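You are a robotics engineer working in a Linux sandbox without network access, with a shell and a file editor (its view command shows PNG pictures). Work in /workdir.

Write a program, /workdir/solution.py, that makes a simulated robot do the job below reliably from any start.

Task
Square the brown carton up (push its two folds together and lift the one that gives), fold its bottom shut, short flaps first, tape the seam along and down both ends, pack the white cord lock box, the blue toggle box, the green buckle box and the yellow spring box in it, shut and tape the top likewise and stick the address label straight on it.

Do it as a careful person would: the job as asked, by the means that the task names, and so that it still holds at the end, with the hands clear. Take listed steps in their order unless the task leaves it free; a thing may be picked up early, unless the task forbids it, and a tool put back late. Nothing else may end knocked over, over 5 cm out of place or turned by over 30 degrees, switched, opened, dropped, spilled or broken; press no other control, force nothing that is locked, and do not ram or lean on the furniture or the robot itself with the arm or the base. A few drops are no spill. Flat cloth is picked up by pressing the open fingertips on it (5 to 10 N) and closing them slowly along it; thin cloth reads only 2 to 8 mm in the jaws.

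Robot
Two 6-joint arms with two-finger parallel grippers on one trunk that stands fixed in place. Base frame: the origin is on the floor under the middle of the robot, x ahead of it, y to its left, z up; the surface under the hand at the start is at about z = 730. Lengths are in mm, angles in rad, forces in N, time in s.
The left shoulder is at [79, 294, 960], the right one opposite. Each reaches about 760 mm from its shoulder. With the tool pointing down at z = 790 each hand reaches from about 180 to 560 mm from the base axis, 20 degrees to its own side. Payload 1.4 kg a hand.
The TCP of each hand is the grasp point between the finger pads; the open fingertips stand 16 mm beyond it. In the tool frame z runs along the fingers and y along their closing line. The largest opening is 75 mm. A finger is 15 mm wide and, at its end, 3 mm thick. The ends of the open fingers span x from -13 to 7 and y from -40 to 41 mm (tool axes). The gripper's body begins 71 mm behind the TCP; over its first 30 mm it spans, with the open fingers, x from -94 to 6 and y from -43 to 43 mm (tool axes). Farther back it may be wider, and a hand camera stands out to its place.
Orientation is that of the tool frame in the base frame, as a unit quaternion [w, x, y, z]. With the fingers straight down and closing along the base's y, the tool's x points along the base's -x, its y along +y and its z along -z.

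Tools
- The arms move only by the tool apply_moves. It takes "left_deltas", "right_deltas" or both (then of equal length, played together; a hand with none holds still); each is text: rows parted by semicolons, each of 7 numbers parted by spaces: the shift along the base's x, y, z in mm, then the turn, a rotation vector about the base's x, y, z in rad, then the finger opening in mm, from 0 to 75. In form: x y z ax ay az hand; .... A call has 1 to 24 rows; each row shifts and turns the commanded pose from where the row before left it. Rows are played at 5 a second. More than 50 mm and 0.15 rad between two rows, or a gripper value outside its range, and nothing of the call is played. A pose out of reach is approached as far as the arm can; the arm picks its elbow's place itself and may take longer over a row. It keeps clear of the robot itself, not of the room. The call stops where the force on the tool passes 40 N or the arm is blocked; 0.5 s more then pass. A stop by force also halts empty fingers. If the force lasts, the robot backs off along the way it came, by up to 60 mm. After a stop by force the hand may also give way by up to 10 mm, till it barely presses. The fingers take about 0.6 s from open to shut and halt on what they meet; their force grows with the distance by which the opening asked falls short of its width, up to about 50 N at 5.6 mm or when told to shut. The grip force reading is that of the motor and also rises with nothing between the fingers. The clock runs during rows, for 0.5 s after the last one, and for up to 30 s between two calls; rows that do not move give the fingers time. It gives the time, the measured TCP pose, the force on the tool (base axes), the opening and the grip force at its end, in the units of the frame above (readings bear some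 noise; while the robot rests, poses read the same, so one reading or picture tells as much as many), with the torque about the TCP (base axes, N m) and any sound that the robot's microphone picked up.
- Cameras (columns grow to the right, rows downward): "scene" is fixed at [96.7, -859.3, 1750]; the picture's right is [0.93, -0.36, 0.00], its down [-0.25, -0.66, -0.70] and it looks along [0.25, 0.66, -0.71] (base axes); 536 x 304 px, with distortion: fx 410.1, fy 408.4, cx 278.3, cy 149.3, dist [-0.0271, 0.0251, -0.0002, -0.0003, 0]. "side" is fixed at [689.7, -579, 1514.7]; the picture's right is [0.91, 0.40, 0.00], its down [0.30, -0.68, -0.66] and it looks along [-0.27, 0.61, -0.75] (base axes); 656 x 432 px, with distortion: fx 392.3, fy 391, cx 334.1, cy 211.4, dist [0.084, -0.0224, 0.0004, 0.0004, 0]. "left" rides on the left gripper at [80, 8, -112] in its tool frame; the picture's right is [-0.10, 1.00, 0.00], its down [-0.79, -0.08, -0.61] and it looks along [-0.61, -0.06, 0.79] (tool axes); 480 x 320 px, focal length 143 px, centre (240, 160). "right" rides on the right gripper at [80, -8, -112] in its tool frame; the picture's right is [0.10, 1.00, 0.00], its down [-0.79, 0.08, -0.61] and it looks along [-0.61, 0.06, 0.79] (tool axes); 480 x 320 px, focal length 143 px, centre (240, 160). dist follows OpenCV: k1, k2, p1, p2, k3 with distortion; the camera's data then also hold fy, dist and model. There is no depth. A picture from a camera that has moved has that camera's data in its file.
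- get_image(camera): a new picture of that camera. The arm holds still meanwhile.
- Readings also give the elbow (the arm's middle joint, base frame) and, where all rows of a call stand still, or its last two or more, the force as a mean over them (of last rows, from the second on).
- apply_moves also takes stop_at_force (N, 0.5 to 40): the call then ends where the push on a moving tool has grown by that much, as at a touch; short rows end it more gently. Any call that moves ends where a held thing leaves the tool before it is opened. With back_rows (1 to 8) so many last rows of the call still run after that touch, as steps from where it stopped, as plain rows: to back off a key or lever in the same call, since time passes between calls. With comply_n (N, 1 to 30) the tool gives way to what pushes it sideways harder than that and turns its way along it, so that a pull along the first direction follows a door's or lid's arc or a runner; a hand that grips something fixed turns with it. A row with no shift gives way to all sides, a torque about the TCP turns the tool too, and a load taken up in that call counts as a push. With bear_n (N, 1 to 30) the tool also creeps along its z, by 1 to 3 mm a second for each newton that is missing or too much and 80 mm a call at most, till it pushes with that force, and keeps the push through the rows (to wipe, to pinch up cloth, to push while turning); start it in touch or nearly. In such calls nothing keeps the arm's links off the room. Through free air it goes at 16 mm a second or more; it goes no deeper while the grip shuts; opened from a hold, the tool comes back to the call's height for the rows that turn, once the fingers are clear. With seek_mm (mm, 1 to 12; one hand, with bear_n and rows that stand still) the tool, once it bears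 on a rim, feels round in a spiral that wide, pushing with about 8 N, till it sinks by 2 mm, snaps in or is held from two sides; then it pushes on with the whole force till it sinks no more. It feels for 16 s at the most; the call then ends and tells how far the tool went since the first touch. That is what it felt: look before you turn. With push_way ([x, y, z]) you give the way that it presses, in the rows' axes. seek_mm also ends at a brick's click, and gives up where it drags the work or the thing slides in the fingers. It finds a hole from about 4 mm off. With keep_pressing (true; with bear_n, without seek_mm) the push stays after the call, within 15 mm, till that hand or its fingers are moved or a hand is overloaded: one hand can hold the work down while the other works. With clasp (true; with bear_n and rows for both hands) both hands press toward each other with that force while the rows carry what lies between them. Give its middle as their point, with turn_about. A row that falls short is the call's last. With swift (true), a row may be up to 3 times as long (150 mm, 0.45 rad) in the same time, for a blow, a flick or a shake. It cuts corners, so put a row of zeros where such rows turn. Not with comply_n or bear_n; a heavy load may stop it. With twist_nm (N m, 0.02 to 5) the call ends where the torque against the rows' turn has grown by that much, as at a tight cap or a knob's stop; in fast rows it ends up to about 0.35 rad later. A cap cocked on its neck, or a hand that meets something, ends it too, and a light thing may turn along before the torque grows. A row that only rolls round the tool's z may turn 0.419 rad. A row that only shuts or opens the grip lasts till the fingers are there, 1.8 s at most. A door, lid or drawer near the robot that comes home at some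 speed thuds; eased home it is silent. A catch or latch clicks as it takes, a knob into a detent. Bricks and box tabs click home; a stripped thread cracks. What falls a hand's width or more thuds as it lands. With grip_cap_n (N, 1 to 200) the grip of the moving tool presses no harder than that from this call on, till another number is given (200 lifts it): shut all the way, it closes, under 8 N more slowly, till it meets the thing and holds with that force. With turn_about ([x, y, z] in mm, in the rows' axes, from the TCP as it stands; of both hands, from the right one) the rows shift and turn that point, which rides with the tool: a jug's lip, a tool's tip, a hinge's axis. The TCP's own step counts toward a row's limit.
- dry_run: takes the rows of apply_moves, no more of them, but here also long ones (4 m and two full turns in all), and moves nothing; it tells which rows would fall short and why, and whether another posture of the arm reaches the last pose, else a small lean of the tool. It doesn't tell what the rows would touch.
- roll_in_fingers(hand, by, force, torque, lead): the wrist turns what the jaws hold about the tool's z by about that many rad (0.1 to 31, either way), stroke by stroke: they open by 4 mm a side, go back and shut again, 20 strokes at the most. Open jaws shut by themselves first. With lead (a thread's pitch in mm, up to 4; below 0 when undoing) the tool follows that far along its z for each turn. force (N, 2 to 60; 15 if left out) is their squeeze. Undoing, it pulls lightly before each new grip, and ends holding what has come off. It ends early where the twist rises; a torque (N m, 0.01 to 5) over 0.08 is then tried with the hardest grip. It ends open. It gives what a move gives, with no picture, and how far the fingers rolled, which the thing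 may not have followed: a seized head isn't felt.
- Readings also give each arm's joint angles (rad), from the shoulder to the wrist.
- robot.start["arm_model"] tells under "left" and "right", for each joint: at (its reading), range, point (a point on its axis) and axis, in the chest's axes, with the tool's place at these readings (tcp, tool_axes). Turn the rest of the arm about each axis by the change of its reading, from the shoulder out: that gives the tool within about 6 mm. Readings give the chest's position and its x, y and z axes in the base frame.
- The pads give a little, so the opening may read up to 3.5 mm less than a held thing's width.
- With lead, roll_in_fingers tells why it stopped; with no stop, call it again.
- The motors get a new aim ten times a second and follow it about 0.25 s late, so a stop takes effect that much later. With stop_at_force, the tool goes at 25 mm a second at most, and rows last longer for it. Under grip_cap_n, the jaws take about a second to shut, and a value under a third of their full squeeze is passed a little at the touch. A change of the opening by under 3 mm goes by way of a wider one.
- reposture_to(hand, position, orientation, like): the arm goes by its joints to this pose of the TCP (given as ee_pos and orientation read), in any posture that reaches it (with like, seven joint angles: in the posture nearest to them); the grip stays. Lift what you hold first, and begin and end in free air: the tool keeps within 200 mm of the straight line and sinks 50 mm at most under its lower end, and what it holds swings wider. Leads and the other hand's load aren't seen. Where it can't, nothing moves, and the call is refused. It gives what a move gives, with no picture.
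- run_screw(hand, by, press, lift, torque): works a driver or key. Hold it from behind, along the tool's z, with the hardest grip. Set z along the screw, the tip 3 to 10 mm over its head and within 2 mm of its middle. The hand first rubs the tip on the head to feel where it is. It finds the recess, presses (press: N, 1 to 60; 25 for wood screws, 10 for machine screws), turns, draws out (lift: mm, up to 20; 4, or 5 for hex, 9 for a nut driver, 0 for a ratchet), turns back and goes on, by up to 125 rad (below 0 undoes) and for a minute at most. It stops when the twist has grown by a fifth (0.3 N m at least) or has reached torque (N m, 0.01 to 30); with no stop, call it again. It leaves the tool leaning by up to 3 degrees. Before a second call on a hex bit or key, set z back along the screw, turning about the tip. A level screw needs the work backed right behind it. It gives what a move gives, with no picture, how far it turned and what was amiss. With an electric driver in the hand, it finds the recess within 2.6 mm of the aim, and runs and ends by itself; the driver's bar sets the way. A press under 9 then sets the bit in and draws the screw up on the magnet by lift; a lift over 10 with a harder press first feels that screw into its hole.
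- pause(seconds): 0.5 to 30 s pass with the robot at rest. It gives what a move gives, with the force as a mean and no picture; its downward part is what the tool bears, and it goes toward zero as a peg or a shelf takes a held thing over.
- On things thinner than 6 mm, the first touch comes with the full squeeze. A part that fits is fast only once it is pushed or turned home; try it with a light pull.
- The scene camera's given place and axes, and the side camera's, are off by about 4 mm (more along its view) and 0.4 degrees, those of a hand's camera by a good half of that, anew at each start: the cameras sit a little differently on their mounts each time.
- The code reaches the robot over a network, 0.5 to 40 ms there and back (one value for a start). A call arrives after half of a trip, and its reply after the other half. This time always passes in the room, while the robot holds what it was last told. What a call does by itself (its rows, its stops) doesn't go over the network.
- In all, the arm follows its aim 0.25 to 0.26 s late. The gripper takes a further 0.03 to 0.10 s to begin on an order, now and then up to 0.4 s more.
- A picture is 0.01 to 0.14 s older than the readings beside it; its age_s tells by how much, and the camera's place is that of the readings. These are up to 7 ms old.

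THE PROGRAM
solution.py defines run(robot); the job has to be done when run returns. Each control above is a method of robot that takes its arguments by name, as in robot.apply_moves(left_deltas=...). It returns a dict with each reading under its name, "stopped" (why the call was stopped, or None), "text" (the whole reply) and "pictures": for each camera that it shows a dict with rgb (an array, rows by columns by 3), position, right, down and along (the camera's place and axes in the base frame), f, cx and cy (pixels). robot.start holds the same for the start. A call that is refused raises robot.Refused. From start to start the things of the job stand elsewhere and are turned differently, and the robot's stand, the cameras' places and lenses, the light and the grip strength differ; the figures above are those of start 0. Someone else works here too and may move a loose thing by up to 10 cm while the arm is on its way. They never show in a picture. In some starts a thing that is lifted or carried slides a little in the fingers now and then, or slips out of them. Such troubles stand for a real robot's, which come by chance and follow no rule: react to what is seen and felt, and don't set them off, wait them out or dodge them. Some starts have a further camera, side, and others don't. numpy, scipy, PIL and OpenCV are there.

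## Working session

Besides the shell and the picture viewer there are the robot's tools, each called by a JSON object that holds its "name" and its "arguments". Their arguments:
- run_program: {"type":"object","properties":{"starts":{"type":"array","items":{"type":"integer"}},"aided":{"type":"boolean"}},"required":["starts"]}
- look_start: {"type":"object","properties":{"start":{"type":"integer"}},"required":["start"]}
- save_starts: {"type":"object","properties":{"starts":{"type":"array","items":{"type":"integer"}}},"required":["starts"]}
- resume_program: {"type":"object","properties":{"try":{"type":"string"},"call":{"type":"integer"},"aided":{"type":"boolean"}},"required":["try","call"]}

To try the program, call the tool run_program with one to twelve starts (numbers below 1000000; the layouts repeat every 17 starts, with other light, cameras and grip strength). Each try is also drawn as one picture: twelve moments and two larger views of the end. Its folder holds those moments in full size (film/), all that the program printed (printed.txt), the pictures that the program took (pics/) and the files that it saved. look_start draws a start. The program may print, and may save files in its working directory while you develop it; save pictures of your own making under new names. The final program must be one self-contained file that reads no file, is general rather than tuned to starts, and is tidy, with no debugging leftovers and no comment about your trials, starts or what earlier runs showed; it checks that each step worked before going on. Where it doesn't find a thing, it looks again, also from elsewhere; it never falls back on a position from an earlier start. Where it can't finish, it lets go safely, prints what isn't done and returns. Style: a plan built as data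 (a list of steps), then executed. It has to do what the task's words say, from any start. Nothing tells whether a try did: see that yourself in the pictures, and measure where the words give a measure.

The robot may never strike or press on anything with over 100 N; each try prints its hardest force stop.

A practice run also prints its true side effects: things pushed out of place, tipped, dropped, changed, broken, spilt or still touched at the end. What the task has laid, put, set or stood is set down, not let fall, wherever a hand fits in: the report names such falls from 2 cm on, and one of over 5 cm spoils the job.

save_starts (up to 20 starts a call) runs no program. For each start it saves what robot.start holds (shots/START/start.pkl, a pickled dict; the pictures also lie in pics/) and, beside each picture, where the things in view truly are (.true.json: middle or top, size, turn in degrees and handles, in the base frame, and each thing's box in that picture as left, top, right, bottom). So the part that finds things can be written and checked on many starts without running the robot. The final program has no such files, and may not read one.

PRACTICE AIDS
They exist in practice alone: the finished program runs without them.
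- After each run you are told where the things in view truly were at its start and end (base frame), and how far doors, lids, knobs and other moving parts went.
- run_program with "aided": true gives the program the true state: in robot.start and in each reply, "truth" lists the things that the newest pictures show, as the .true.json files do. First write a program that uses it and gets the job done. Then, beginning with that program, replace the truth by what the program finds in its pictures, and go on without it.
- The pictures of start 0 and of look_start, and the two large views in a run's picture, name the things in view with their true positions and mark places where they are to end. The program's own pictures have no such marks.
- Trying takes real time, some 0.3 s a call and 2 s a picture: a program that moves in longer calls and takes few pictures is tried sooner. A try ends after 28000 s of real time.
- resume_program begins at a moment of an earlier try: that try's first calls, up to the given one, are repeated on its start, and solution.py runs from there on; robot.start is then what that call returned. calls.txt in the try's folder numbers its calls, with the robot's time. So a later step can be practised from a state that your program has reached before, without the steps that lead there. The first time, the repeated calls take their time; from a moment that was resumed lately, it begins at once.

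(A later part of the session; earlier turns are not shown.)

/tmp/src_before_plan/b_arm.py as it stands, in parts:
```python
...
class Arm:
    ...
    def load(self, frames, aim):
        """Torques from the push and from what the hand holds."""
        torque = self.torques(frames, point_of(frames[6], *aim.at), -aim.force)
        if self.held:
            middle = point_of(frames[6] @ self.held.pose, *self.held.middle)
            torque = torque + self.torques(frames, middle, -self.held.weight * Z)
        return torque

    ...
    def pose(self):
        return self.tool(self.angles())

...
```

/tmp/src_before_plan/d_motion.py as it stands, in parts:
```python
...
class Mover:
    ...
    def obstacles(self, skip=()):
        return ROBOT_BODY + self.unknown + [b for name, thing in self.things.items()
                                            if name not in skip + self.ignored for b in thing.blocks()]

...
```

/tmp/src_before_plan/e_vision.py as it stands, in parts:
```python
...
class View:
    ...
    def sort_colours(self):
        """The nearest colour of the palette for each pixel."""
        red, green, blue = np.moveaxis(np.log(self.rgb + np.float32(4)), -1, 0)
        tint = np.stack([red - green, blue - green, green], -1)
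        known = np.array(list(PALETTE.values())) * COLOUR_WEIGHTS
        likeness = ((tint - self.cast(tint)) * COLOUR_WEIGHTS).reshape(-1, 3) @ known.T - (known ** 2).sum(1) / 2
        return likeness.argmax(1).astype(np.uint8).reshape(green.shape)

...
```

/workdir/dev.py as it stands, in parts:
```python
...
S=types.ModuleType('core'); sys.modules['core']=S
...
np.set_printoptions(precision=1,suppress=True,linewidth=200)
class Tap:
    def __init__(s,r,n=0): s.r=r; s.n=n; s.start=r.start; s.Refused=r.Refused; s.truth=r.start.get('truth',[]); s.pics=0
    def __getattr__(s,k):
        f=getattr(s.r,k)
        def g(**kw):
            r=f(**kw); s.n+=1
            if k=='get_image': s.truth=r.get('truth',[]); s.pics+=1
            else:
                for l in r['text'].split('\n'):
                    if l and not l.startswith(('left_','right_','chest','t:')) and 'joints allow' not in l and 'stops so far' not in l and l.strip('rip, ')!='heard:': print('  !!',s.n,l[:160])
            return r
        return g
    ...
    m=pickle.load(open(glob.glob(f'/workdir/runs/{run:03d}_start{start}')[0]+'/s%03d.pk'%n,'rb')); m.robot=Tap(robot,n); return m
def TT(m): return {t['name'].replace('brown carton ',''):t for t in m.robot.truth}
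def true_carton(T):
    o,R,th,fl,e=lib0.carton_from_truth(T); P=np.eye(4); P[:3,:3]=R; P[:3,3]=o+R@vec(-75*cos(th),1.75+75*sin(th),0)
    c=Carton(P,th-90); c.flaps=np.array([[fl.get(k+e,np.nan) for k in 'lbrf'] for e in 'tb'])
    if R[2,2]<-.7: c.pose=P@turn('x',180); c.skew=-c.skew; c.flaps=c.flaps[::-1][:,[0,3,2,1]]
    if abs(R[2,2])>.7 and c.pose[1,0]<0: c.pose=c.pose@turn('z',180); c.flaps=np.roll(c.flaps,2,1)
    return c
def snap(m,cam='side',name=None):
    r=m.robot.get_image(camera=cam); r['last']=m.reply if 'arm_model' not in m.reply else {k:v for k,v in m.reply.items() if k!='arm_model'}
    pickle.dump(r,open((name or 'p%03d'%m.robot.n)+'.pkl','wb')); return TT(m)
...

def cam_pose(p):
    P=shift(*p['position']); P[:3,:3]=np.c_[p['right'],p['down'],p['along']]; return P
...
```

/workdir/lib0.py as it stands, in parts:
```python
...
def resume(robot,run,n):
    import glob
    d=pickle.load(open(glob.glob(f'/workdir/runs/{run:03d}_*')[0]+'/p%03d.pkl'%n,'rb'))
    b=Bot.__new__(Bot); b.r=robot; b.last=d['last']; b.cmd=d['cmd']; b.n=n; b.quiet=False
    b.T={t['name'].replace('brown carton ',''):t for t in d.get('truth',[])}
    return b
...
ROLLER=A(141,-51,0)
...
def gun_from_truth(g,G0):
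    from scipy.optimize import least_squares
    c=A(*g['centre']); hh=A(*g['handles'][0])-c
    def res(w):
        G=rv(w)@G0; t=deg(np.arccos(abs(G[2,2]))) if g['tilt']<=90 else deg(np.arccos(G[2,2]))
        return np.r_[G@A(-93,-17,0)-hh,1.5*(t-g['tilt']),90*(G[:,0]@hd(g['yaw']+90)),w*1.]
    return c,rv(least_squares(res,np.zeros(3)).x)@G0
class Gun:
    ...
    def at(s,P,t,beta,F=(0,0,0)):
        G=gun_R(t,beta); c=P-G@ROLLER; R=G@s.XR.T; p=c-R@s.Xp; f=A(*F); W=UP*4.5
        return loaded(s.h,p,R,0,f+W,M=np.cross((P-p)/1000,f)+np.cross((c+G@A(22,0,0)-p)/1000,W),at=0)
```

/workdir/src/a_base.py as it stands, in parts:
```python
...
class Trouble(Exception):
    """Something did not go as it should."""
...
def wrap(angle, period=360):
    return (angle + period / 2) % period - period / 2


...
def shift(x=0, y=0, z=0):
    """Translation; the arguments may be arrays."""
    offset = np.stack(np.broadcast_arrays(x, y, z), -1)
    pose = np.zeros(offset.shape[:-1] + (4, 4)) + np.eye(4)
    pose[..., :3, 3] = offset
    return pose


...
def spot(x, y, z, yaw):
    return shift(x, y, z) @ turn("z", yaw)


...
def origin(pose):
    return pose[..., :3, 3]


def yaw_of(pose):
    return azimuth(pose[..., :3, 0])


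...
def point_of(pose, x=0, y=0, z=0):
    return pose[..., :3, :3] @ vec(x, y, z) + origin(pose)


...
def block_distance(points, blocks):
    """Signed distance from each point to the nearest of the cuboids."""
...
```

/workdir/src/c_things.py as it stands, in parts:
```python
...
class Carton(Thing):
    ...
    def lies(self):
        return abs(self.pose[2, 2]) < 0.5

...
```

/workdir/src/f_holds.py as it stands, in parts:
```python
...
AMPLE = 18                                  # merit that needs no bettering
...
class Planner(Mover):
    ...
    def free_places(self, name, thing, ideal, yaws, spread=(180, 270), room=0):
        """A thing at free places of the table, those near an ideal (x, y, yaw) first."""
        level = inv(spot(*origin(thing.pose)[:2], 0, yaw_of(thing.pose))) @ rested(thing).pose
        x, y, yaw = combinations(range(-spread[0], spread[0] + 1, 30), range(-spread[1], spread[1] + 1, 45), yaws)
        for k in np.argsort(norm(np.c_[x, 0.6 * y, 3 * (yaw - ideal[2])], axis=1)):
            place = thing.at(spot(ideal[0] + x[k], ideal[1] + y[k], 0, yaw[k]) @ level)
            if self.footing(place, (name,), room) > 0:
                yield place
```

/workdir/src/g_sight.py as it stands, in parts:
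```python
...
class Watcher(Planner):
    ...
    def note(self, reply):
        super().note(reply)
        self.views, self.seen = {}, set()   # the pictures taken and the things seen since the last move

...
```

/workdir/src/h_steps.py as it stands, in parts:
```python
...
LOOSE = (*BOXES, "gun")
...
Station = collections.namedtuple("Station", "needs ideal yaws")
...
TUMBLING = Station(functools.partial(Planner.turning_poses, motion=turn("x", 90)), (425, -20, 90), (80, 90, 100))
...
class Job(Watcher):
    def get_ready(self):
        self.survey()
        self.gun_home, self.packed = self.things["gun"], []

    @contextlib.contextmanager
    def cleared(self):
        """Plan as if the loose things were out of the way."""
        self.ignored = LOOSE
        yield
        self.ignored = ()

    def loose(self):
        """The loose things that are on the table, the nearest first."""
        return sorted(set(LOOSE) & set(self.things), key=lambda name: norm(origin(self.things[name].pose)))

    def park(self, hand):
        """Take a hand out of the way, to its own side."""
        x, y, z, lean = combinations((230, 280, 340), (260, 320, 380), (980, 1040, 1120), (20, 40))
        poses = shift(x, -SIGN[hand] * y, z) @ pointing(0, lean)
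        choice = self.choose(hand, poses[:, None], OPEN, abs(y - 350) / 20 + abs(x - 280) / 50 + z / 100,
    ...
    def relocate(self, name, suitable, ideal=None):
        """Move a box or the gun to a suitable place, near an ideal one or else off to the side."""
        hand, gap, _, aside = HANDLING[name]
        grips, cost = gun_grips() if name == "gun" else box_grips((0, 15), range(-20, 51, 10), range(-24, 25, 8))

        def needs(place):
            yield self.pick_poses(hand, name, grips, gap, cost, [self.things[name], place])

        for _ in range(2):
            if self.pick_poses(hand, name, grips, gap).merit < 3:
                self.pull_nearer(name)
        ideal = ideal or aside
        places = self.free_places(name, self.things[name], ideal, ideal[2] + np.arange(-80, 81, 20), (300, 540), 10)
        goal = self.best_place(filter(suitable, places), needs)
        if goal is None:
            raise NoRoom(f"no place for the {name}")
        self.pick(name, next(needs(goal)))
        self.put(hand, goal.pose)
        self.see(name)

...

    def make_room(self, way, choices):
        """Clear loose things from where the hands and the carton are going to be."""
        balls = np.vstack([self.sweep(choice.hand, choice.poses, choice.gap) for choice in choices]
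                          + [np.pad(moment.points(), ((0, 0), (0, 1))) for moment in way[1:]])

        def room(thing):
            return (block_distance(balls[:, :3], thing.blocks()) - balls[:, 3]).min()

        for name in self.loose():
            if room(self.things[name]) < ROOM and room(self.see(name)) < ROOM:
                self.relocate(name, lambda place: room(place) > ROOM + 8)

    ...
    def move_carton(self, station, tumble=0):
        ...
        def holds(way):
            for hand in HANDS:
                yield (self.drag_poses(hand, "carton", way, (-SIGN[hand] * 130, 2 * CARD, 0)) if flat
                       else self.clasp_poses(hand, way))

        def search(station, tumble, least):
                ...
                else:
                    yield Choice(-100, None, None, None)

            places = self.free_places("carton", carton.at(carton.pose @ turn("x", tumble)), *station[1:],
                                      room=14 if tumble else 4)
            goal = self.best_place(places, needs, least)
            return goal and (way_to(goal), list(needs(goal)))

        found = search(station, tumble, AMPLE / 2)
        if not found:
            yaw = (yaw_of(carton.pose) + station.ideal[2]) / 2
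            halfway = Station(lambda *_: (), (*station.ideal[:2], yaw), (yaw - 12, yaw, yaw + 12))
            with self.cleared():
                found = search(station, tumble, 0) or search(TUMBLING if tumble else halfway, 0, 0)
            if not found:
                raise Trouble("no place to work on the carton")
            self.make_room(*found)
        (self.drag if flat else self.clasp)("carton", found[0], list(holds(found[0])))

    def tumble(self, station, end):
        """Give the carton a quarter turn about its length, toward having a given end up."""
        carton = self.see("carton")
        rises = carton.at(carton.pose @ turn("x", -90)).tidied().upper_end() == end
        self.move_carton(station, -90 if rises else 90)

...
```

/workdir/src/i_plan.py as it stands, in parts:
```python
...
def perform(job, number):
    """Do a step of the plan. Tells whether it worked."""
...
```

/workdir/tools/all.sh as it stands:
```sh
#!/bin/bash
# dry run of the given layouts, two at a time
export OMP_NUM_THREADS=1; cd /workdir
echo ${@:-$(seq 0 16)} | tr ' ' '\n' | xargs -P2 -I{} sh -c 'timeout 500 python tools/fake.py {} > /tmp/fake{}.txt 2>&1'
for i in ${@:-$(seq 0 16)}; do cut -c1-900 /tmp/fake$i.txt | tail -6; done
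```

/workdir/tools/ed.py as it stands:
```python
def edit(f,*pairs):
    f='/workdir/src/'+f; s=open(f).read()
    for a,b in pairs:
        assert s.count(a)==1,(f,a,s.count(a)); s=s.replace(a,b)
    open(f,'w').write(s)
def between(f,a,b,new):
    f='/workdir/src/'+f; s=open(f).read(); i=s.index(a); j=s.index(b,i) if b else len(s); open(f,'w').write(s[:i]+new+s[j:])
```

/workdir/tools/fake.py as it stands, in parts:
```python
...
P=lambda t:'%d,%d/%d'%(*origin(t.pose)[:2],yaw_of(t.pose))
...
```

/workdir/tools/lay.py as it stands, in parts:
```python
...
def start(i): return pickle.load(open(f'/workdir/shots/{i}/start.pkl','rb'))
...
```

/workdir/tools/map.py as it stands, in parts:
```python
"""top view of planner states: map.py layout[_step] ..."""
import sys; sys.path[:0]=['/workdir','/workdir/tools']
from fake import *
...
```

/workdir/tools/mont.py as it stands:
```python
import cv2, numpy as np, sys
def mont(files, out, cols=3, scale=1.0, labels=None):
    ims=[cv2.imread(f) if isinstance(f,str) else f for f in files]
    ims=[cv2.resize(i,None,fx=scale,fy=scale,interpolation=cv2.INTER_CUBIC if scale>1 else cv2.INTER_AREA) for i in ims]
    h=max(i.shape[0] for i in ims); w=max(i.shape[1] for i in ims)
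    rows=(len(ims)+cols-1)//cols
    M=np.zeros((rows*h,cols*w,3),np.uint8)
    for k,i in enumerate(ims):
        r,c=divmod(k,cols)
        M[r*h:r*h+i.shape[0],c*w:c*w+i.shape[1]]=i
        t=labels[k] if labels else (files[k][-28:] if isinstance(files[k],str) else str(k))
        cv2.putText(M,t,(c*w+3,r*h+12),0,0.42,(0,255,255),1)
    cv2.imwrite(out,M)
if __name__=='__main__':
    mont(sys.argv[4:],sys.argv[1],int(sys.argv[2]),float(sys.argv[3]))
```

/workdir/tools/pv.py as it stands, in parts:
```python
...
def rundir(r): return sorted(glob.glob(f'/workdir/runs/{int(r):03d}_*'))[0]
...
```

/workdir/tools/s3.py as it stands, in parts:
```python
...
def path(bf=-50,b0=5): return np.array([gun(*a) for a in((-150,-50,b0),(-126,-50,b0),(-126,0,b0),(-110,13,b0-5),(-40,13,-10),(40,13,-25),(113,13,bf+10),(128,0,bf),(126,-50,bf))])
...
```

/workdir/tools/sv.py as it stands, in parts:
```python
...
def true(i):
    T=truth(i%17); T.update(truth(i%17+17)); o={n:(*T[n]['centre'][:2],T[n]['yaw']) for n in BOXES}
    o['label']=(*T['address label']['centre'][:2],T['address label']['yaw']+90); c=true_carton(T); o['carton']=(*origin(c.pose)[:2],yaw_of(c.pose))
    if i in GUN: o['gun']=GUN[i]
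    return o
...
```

```bash
cd /workdir; cat > /tmp/e.py <<'EOF'
import sys; sys.path[:0]=['/workdir/tools']
from ed import *
between('h_steps.py','    @contextlib','    def loose(','''    @contextlib.contextmanager
    def without(self, names):
        """Plan as if some things were out of the way."""
        self.ignored = names
        yield
        self.ignored = ()

''')
between('h_steps.py','        found = search(station, tumble, AMPLE / 2)','    def tumble(','''        yaw = (yaw_of(carton.pose) + station.ideal[2]) / 2
        halfway = TUMBLING if tumble else Station(lambda *_: (), (*station.ideal[:2], yaw), (yaw - 12, yaw, yaw + 12))
        for wish in ((station, tumble, AMPLE / 2), (station, tumble, 0), (halfway, 0, 0)):
            for names in ((), BOXES, LOOSE):
                with self.without(names):
                    found = search(*wish)
                with contextlib.suppress(NoRoom):
                    if found:
                        self.make_room(names, *found)
                        return (self.drag if flat else self.clasp)("carton", found[0], list(holds(found[0])))
        raise Trouble("no place to work on the carton")

''')
edit('h_steps.py',('def make_room(self, way, choices):\n        """Clear loose','def make_room(self, names, way, choices):\n        """Clear some loose'),
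('if room(self.things[name]) < ROOM and','if name in names and room(self.things[name]) < ROOM and'),
('''        places = self.free_places(name, self.things[name], ideal, ideal[2] + np.arange(-80, 81, 20), (300, 540), 10)
''','''        yaws = ideal[2] + (np.arange(-180, 180, 20) if name == "gun" else np.arange(-100, 101, 25))
        places = self.free_places(name, self.things[name], ideal, yaws, (300, 540), 10)
'''))
edit('f_holds.py',('''        for k in np.argsort(norm(np.c_[x, 0.6 * y, 3 * (yaw - ideal[2])], axis=1)):
            place = thing.at(spot(ideal[0] + x[k], ideal[1] + y[k], 0, yaw[k]) @ level)
''','''        poses = (spot(ideal[0] + x, ideal[1] + y, 0, yaw) @ level)[
            np.argsort(norm(np.c_[x, 0.6 * y, 3 * (yaw - ideal[2])], axis=1))]
        on_table = (abs(origin(inv(self.things["table"].pose) @ poses)[:, :2]) < TABLE_HALF).all(1)
        for place in map(thing.at, poses[on_table & (block_distance(origin(poses), self.obstacles((name, "table"))) > 40)]):
'''))
EOF
python /tmp/e.py; time tools/all.sh
```

```text
LAYOUT 0: [0] whi>380,420/0 gre>320,330/-24 drag-car>390,-44/90 >410,-5/100 [5] gun>390,-389/75 >460,0/44 >449,0/-50 [10] >424,-20/89 >425,-20/90 >410,15/105 [15] yel>380,329/0 [20] >460,0/44 >449,0/-42 gun>421,-348/-5 cpu 28 sim 967
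LAYOUT 1: [0] drag-car>450,-45/90 >410,-50/85 [5] gun>390,-435/75 >460,0/45 >450,0/-50 [10] >425,-20/90 >455,-20/90 >410,-30/90 whi>440,330/0 blu>380,375/-25 [15] yel>380,420/0 >440,0/105 [20] >460,0/44 >450,0/-50 gun>533,-358/0 cpu 34 sim 1039
LAYOUT 2: [0] drag-car>480,180/128 drag-car>480,179/121 drag-gun>664,-65/47 drag-gun>580,-98/47open the flat carton: no place to work on the carton
open the flat carton: no place to work on the carton
FAILED 1
 cpu 30 sim 67
LAYOUT 3: [0] drag-car>420,-135/90 >410,-5/100 [5] gun>390,-390/75 >460,0/44 >449,0/-50 [10] >424,-20/89 >425,25/100 >410,-29/105 [15] yel>380,420/0 [20] >460,0/44 >450,0/-50 >450,0/89 gun>405,-441/-9 cpu 26 sim 942
LAYOUT 4: [0] drag-car>420,-135/90 >410,-5/100 [5] gun>390,-435/75 >460,0/45 >449,0/-50 [10] >424,-20/89 >425,-20/90 >380,15/75 gre>410,330/0 [15] >439,0/105 [20] >460,0/44 >450,0/-49 >450,0/90 gun>484,-459/0 cpu 27 sim 980
LAYOUT 5: [0] whi>380,420/0 drag-car>450,-45/90 >410,-50/85 [5] gun>389,-435/75 >460,0/45 >450,0/-50 [10] >425,-20/89 >455,-20/90 >410,-30/90 gre>380,330/0 [15] yel>380,330/0 >440,0/105 [20] >460,0/44 >449,0/-50 gun>534,-372/-7 cpu 35 sim 1025
LAYOUT 6: [0] drag-car>420,-134/89 >410,-5/100 [5] gun>420,-435/75 >460,0/44 >449,0/-50 [10] >424,-20/89 >425,-20/90 >380,15/75 [15] yel>440,375/0 >439,0/105 [20] >460,0/51 >450,0/-50 gun>529,-486/2 cpu 29 sim 972
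LAYOUT 7: [0] drag-car>420,-90/90 >410,-5/99 [5] gun>390,-435/75 >430,-45/40 >449,-45/-50 [10] >425,-20/89 >425,-20/90 >380,15/75 whi>410,195/0 gre>320,284/25 [15] >439,0/105 [20] >460,0/44 >450,0/-49 >450,0/89 gun>486,-483/-8 cpu 31 sim 999
LAYOUT 8: [0] drag-car>390,-89/80 >409,-50/85 [5] gun>360,-389/75 >460,-45/45 >449,0/-42 [10] >425,-20/90 >395,25/90 >380,15/75 [15] (merit 3) yel>380,240/75 >439,44/105 [20] >460,0/51 >450,0/-50 gun>513,-481/1 cpu 40 sim 955
LAYOUT 9: [0] drag-car>420,-135/80 >410,-4/100 [5] gun>390,-435/75 >460,0/45 >449,0/-49 [10] >424,-20/89 >425,-20/90 >380,15/75 whi>350,240/100 blu>320,330/25 [15] >439,0/105 [20] >460,0/44 >450,0/-50 >450,0/89 gun>436,-411/-18 cpu 28 sim 986
LAYOUT 10: [0] whi>440,420/0 drag-car>509,-135/90 >470,40/100 {3: 18s} [5] gun>450,-434/75 >520,0/44 >510,0/-50 [10] >455,-20/89 >515,25/90 >470,105/90 drag-gre>643,246/-97 gre>440,419/0 [15] yel>440,420/0 [20] >520,0/52 >510,0/-50 {20: 19s} gun>563,-418/-3 cpu 75 sim 1023
LAYOUT 11: [0] drag-car>420,-90/90 >410,-5/100 [5] gun>360,-390/75 >460,0/45 >449,0/-50 [10] >424,-20/89 >425,-20/90 >380,15/75 whi>410,195/0 blu>530,375/0 [15] >439,0/105 [20] >460,0/44 >449,90/-42 gun>576,-364/0 cpu 34 sim 971
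LAYOUT 12: [0] gre>470,375/0 drag-car>390,-90/80 >410,-50/85 [5] gun>359,-390/75 >460,0/44 >449,0/-49 [10] >424,-20/89 >425,25/90 >380,15/75 blu>350,330/-25 [15] >439,0/105 [20] >460,0/51 >450,0/-50 >450,0/79 gun>375,-406/0 cpu 34 sim 975
LAYOUT 13: [0] drag-car>420,-90/80 >410,-4/100 [5] gun>420,-434/75 >460,0/45 >449,0/-50 [10] >424,-20/89 >425,-20/90 >410,-30/105 whi>319,195/-25 [15] yel>380,375/0 [20] >460,0/44 >450,0/-50 gun>366,-429/7 cpu 26 sim 974
LAYOUT 14: [0] drag-car>510,-89/89 >470,40/100 {3: 17s} [5] gun>450,-434/75 >520,0/51 >510,0/-50 [10] >455,-20/89 >515,25/90 whi>440,329/0 >470,105/90 blu>439,330/0 [15] yel>410,465/0 [20] >520,0/52 >510,0/-49 {20: 21s} gun>591,-356/-8 cpu 78 sim 1014
LAYOUT 15: [0]open the flat carton: no place to work on the carton
open the flat carton: no place to work on the carton
FAILED 1
 cpu 57 sim 16
LAYOUT 16: [0] drag-car>390,-45/90 >410,-5/100 [5] gun>390,-435/75 >460,0/45 >449,0/-50 [10] >424,-20/89 >425,-20/90 >410,15/105 blu>500,240/0 drag-gre>509,206/28 gre>350,240/25 [15] [20] >460,0/44 >449,0/-50 >449,0/89 gun>480,-345/-1 cpu 25 sim 993
real	5m35.627s
user	10m15.777s
sys	0m18.377s
```

```bash
cd /workdir; df -h . /tmp | cat; du -sh runs; ls runs/076_start0 runs/076_start0/pics | head -30; head -12 runs/076_start0/calls.txt | cut -c1-200; sed -n '/def carton_from_truth/,/^def /p;/def gun_from_truth/,/^def /p' lib0.py; python - <<'EOF'
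import json,glob
for t in json.load(open(glob.glob('/workdir/shots/4/pics/*true.json')[0]))['things']: print(t)
EOF
```

```text
Filesystem      Size  Used Avail Use% Mounted on
/dev/vda        252G  3.5G   78G   5% /
/dev/vda        252G  3.5G   78G   5% /
2.0G	runs
runs/076_start0:
calls.txt
film
film.png
pics
printed.txt
solution.py
survey.pk

runs/076_start0/pics:
000_left.json
000_left.png
000_right.json
000_right.png
000_scene.json
000_scene.png
000_side.json
000_side.png
008_left.json
008_left.png
009_right.json
009_right.png
014_left.json
014_left.png
015_right.json
015_right.png
020_left.json
020_left.png
021_right.json
021_right.png
1 9.0 s apply_moves
2 9.7 s reposture_to
3 13.0 s apply_moves
4 13.7 s reposture_to
5 14.8 s pause
6 14.8 s get_image
7 14.9 s get_image
8 17.4 s apply_moves
9 20.1 s apply_moves
10 21.1 s pause
11 21.1 s get_image
12 21.2 s get_image
def carton_from_truth(T):
    """-> origin (front wall centre), R cols (u to left wall, v to back, w to top), theta, flap angles"""
    th=next((T[n]['now'] for n in('left wall','right wall') if n in T),None)
    if th is None: th=180-T['back wall']['now'] if 'back wall' in T else 90
    c,s=np.cos(rad(th)),np.sin(rad(th)); d=A(-c,s,0); n=A(s,c,0)
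    W={'front':(A(0,0,0),A(0,1,0),45.5),'back':(A(0,3.5,0)+150*d,A(0,-1,0),45.5),'left':(A(110,1.75,0)+75*d+1.75*n,-n,42),'right':(A(-110,1.75,0)+75*d-1.75*n,n,42)}
    X=[];Y=[];VX=[];VY=[];fl={}
    if 'brown carton' in T: X.append(A(0,0,0)); Y.append(T['brown carton']['centre'])
    for k,(p,inn,hh) in W.items():
        if k+' wall' in T: X.append(p); Y.append(T[k+' wall']['centre'])
        for e,sg in(('top',1),('bottom',-1)):
            t=T.get(f'{k} {e} flap')
            if t:
                a=rad(t['now']); fl[k[0]+e[0]]=t['now']; w=A(0,0,sg)
                X+=[p+w*hh,p+w*hh+38*(w*np.cos(a)+inn*np.sin(a))]; Y+=[t['pivot'],t['centre']]
                VX.append(np.cross(w,inn)*100); VY.append(A(*t['axis'])*100)
    X=np.array(X);Y=np.array(Y,float)
    R=Rot.align_vectors(np.vstack([Y-Y.mean(0)]+VY),np.vstack([X-X.mean(0)]+VX))[0].as_matrix()
    o=Y.mean(0)-R@X.mean(0)
    return o,R,th,fl,np.abs(X@R.T+o-Y).max()
def _state(s,c='side',name=None):
def gun_from_truth(g,G0):
    from scipy.optimize import least_squares
    c=A(*g['centre']); hh=A(*g['handles'][0])-c
    def res(w):
        G=rv(w)@G0; t=deg(np.arccos(abs(G[2,2]))) if g['tilt']<=90 else deg(np.arccos(G[2,2]))
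        return np.r_[G@A(-93,-17,0)-hh,1.5*(t-g['tilt']),90*(G[:,0]@hd(g['yaw']+90)),w*1.]
    return c,rv(least_squares(res,np.zeros(3)).x)@G0
class Gun:
    def __init__(s,b,h='right'): s.b=b; s.h=h; s.XR=np.diag([1.,-1,-1])
    def see(s,cam='side',update=True):
        b=s.b; b.pic(cam)
        for c in ('scene','left','right'):
            if 'red tape gun' not in b.T: b.wait(.5); b.pic(c)
        p,R=b.pose(s.h); s.c,s.G=gun_from_truth(b.T['red tape gun'],R@s.XR)
        if update: s.XR=R.T@s.G; s.Xp=R.T@(s.c-p)
        s.roller=s.c+s.G@ROLLER
    def at(s,P,t,beta,F=(0,0,0)):
        G=gun_R(t,beta); c=P-G@ROLLER; R=G@s.XR.T; p=c-R@s.Xp; f=A(*F); W=UP*4.5
        return loaded(s.h,p,R,0,f+W,M=np.cross((P-p)/1000,f)+np.cross((c+G@A(22,0,0)-p)/1000,W),at=0)
{'name': 'white cord lock box', 'centre': [525.0, 378.0, 748.0], 'size': [95.0, 50.0, 36.0], 'yaw': 149.0, 'tilt': 0, 'foot_top_z': [730.0, 766.0], 'box': [376, 120, 412, 154]}
{'name': 'brown carton inside', 'top': [408.0, 23.0, 808.0], 'size': [208.0, 138.0], 'yaw': -90.0}
{'name': 'blue toggle box', 'centre': [325.0, 371.0, 748.0], 'size': [95.0, 50.0, 36.0], 'yaw': -108.0, 'tilt': 0, 'foot_top_z': [730.0, 766.0], 'box': [312, 105, 345, 137]}
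{'name': 'green buckle box', 'centre': [616.0, 167.0, 748.0], 'size': [95.0, 50.0, 36.0], 'yaw': -173.0, 'tilt': 0, 'foot_top_z': [730.0, 766.0], 'box': [382, 183, 422, 213]}
{'name': 'yellow spring box', 'centre': [493.0, 209.0, 748.0], 'size': [95.0, 50.0, 36.0], 'yaw': 143.0, 'tilt': 0, 'foot_top_z': [730.0, 766.0], 'box': [347, 156, 381, 193]}
{'name': 'address label', 'centre': [643.0, -357.0, 805.0], 'size': [76.0, 114.0, 0.0], 'yaw': -90.0, 'tilt': 0, 'foot_top_z': [804.0, 806.0], 'box': [306, 345, 373, 400]}
{'name': 'brown carton back bottom flap', 'centre': [364.0, -127.0, 741.0], 'handles': [[334.0, -163.0, 741.0]], 'moves': 'turns', 'axis': [0.0, -1.0, 0.0], 'pivot': [402.0, -127.0, 741.0], 'now': 0.0, 'shut_open': [90.0, 0.0], 'box': [234, 219, 299, 298]}
{'name': 'brown carton left bottom flap', 'centre': [368.0, 58.0, 738.0], 'handles': [[338.0, 34.0, 739.0]], 'moves': 'turns', 'axis': [0.0, -1.0, 0.03], 'pivot': [406.0, 58.0, 738.0], 'now': 0.0, 'shut_open': [90.0, 0.0], 'box': [275, 181, 324, 227]}
{'name': 'brown carton front bottom flap', 'centre': [364.0, 23.0, 732.0], 'handles': [[334.0, 59.0, 732.0]], 'moves': 'turns', 'axis': [0.0, 1.0, 0.0], 'pivot': [402.0, 23.0, 732.0], 'now': 0.0, 'shut_open': [90.0, 0.0], 'box': [274, 182, 301, 228]}
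{'name': 'brown carton right bottom flap', 'centre': [368.0, -162.0, 734.0], 'handles': [[338.0, -138.0, 734.0]], 'moves': 'turns', 'axis': [0.0, 1.0, -0.03], 'pivot': [406.0, -162.0, 734.0], 'now': -0.0, 'shut_open': [90.0, 0.0], 'box': [235, 288, 261, 298]}
{'name': 'brown carton left wall', 'centre': [448.0, 58.0, 738.0], 'moves': 'turns', 'axis': [-1.0, 0.0, 0.0], 'pivot': [448.0, -17.0, 739.0], 'now': 2.0, 'shut_open': [90.0, 0.0], 'box': [302, 187, 353, 237]}
{'name': 'brown carton back wall', 'centre': [448.0, -127.0, 741.0], 'moves': 'turns', 'axis': [-1.0, 0.0, 0.0], 'pivot': [448.0, -237.0, 739.0], 'now': 178.0, 'shut_open': [90.0, 0.0], 'box': [261, 227, 334, 312]}
{'name': 'brown carton right wall', 'centre': [448.0, -162.0, 734.0], 'moves': 'turns', 'axis': [-1.0, 0.0, 0.0], 'pivot': [448.0, -87.0, 733.0], 'now': 2.0, 'shut_open': [90.0, 0.0], 'box': [264, 300, 297, 312]}
{'name': 'brown carton left top flap', 'centre': [528.0, 58.0, 738.0], 'handles': [[558.0, 58.0, 738.0]], 'moves': 'turns', 'axis': [0.0, 1.0, -0.03], 'pivot': [490.0, 58.0, 738.0], 'now': 0.0, 'shut_open': [90.0, 0.0], 'box': [332, 197, 379, 247]}
{'name': 'brown carton front top flap', 'centre': [532.0, 23.0, 732.0], 'handles': [[562.0, 23.0, 732.0]], 'moves': 'turns', 'axis': [0.0, -1.0, 0.0], 'pivot': [494.0, 23.0, 732.0], 'now': 0.0, 'shut_open': [90.0, 0.0], 'box': [334, 207, 380, 271]}
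{'name': 'brown carton back top flap', 'centre': [532.0, -127.0, 741.0], 'handles': [[562.0, -127.0, 741.0]], 'moves': 'turns', 'axis': [0.0, 1.0, 0.0], 'pivot': [494.0, -127.0, 741.0], 'now': 0.0, 'shut_open': [90.0, 0.0], 'box': [299, 240, 362, 322]}
```

```bash
cd /workdir; python - <<'EOF'
s=open('dev.py').read()
a=s.index('class Tap:'); b=s.index('def TT(m)')
s=s[:a]+'''def log(*a):
    with open('log.txt','a') as f: print(*a,file=f)
class Tap:
    def __init__(s,r,n=0): s.r=r; s.n=n; s.start=r.start; s.Refused=r.Refused; s.truth=r.start.get('truth',[]); s.pics=0; s.t0=time.time(); s.limit=1e9
    def __getattr__(s,k):
        f=getattr(s.r,k)
        def g(**kw):
            if time.time()-s.t0>s.limit: raise Quit('time')
            try: r=f(**kw)
            except s.Refused as e: log('  !! refused',s.n,k,str(e)[:200]); raise
            s.n+=1
            if k=='get_image': s.truth=r.get('truth',[]); s.pics+=1
            else:
                for l in r['text'].split('\\n'):
                    if l and not l.startswith(('left_','right_','chest','t:')) and 'joints allow' not in l and 'stops so far' not in l: log('  !!',s.n,l[:200])
            return r
        return g
class Quit(Exception): pass
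'''+s[b:]
a=s.index('def snap(m'); b=s.index('def cam_pose')
s=s[:a]+'''def rundir(run,start): return '/workdir/runs/%03d_start%d'%(int(run),int(start))
def slim(v):
    w=copy.copy(v); w.lens={k:x for k,x in v.lens.items() if k!='rgb'}; w.rgb=w.colours=None; return w
def fat(w,d):
    w.lens['rgb']=cv2.imread('%s/pics/%s.png'%(d,w.file))[:,:,::-1].copy(); w.rgb=cv2.GaussianBlur(w.lens['rgb'],(0,0),.7); w.colours=w.sort_colours(); return w
def dump(m,file,**more):
    w=copy.copy(m); w.robot=None; w.views={}; w.seen=set(); w.reply={k:v for k,v in m.reply.items() if k not in('arm_model','truth')}
    pickle.dump(dict(m=w,truth=m.robot.truth,n=m.robot.n,**more),open(file,'wb'))
def look(run,start,n):
    """a logged look: dict with m, views, name, sighting, truth"""
    d=rundir(run,start); o=pickle.load(open(sorted(glob.glob('%s/v%03d*.pk'%(d,int(n))))[0] if str(n).isdigit() else '%s/v%s.pk'%(d,n),'rb')); o['views']=[fat(v,d) for v in o['views']]; o['T']={t['name'].replace('brown carton ',''):t for t in o['truth']}; return o
PP=lambda t:'%.0f,%.0f/%.0f'%(*origin(t.pose)[:2],yaw_of(t.pose))
def cstr(c): return PP(c)+' sk%.0f %s'%(c.skew,c.flaps[0].round())+(' tilt %.0f'%np.degrees(np.arccos(min(1,c.pose[2,2]))) if .05<c.pose[2,2]<.999 else ' lies'*bool(c.lies()))
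def tcarton(m):
    try: return true_carton(TT(m))
    except Exception: return None
def gun_truth(m):
    g=TT(m).get('red tape gun'); a=m.arms['right']
    if not g or not a.held or a.held.name!='gun': return None
    c,R=lib0.gun_from_truth(g,(a.pose()@a.held.pose)[:3,:3]); P=shift(*c); P[:3,:3]=R; return P
class Dev(Job):
    SNAP=()
    def view_of(m,name,picture):
        v=super().view_of(name,picture); v.file='%03d_%s'%(m.robot.n,name); return v
    def peek(m,note,name=None,s=None,views=None):
        head='#%d %.0fs %s'%(m.robot.n,m.reply['t'],note)
        if name is None:
            txt=' '.join('%s%s%s'%(h[0].upper(),-m.lag(h).round(),np.round(m.reply[h+'_wrist_force'])) for h in HANDS)
            if note in m.SNAP:
                m.robot.get_image(camera='side' if 'side' in m.cams else 'scene'); c=tcarton(m); txt+=' true '+cstr(c) if c else ''
                if c and (P:=gun_truth(m)) is not None: P=inv(c.pose)@P; txt+=' roller %s swing %.0f axis %s'%((point_of(P,*ROLLER)-TOP*Z).round(),np.degrees(np.arcsin(-P[0,0])),(P[:3,2]*57.3).round())
            return log(head,txt)
        dump(m,'v%03d%s.pk'%(m.robot.n,name[:3]+note[0]),views=[slim(v) for v in views],name=name,sighting=s)
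        if note=='tape': return log(head,(s*10).round())
        t=TT(m).get({'gun':'red tape gun','label':'address label','stuck label':'address label'}.get(getattr(s.thing,'name',name),getattr(s.thing,'name',name)))
        txt='%s %d/%d d%.1f %s '%(name.split()[0],s.found,s.missed,s.doubt,''.join(v.file.split('_')[1][0] for v in views))
        if name=='carton':
            c=tcarton(m); txt+=cstr(s.thing)
            if c: txt+=' err %s %.1f sk%.0f fl%s'%((origin(s.thing.pose)-origin(c.pose)).round(),wrap(yaw_of(s.thing.pose)-yaw_of(c.pose),180),c.skew,c.flaps[0].round())+(' TILT' if .05<c.pose[2,2]<.999 else '')
        else:
            txt+=PP(s.thing)
            if t: txt+=' err %s %.1f'%((origin(s.thing.pose)-t['centre']).round(),wrap(yaw_of(s.thing.pose)-t['yaw']-90*('label' in t['name']),180))+(' tilt %d'%t['tilt'] if t['tilt'] else '')
        log(head,txt)
    def put(m,h,pose): log('#%d put'%m.robot.n,m.arms[h].held.name.split()[0],PP(m.arms[h].held.at(pose))); super().put(h,pose)
    def drag(m,n,way,c): log('#%d drag'%m.robot.n,n,PP(way[-1]),[round(x.merit) for x in c]); super().drag(n,way,c)
    def clasp(m,n,way,c): log('#%d clasp'%m.robot.n,PP(way[-1]),[round(x.merit) for x in c]); super().clasp(n,way,c)
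def drive(robot,last=99,troubles=3,minutes=60,resume=None,snap=(),first=None):
    """run the plan with logging; resume=(run,start,step)"""
    cv2.setNumThreads(1); Dev.SNAP=snap; k0=0; count=[0]
    if resume:
        o=pickle.load(open('%s/step%02d.pk'%(rundir(*resume[:2]),resume[2]),'rb')); m=o['m']; m.robot=Tap(robot,o['n']); k0=resume[2]
    else: m=Dev(Tap(robot)); m.cams=list(robot.start['pictures'])
    m.robot.limit=minutes*60
    def say(*a):
        log('#%d TROUBLE'%m.robot.n,*a); print('#%d'%m.robot.n,*a); count[0]+=1
        if count[0]>=troubles: raise Quit('troubles')
    S.print=say
    try:
        if first: first(m)
        for k in range(k0,min(last+1,len(PLAN))):
            log('== %d %s #%d %.0fs real %.0f cpu %.0f'%(k,PLAN[k].what,m.robot.n,m.reply['t'],time.time()-m.robot.t0,time.process_time())); dump(m,'step%02d.pk'%k)
            if not perform(m,k): raise Quit('failed')
        k+=1; dump(m,'step%02d.pk'%k); end='done'
    except Quit as e: end=str(e)
    except Exception:
        import traceback; log(traceback.format_exc()); end=traceback.format_exc()[-300:]
    txt='END step %d %s #%d sim %.0f real %.0f cpu %.0f pics %d'%(k,end,m.robot.n,m.reply['t'],time.time()-m.robot.t0,time.process_time(),m.robot.pics); log(txt); print(txt)

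'''+s[b:]
open('dev.py','w').write(s)
EOF
rm tools/dev.py; cat > solution.py <<'EOF'
import os; os.environ['OMP_NUM_THREADS']=os.environ['OPENBLAS_NUM_THREADS']='1'
import sys; sys.path.insert(0,'/workdir')
from dev import *
def run(robot): drive(robot,troubles=3,minutes=22,snap=('opening','hooked','over','short held','long held','failed','tacked','cut','in'))
EOF
python -c "
import solution"
```

```text
(no output)
```

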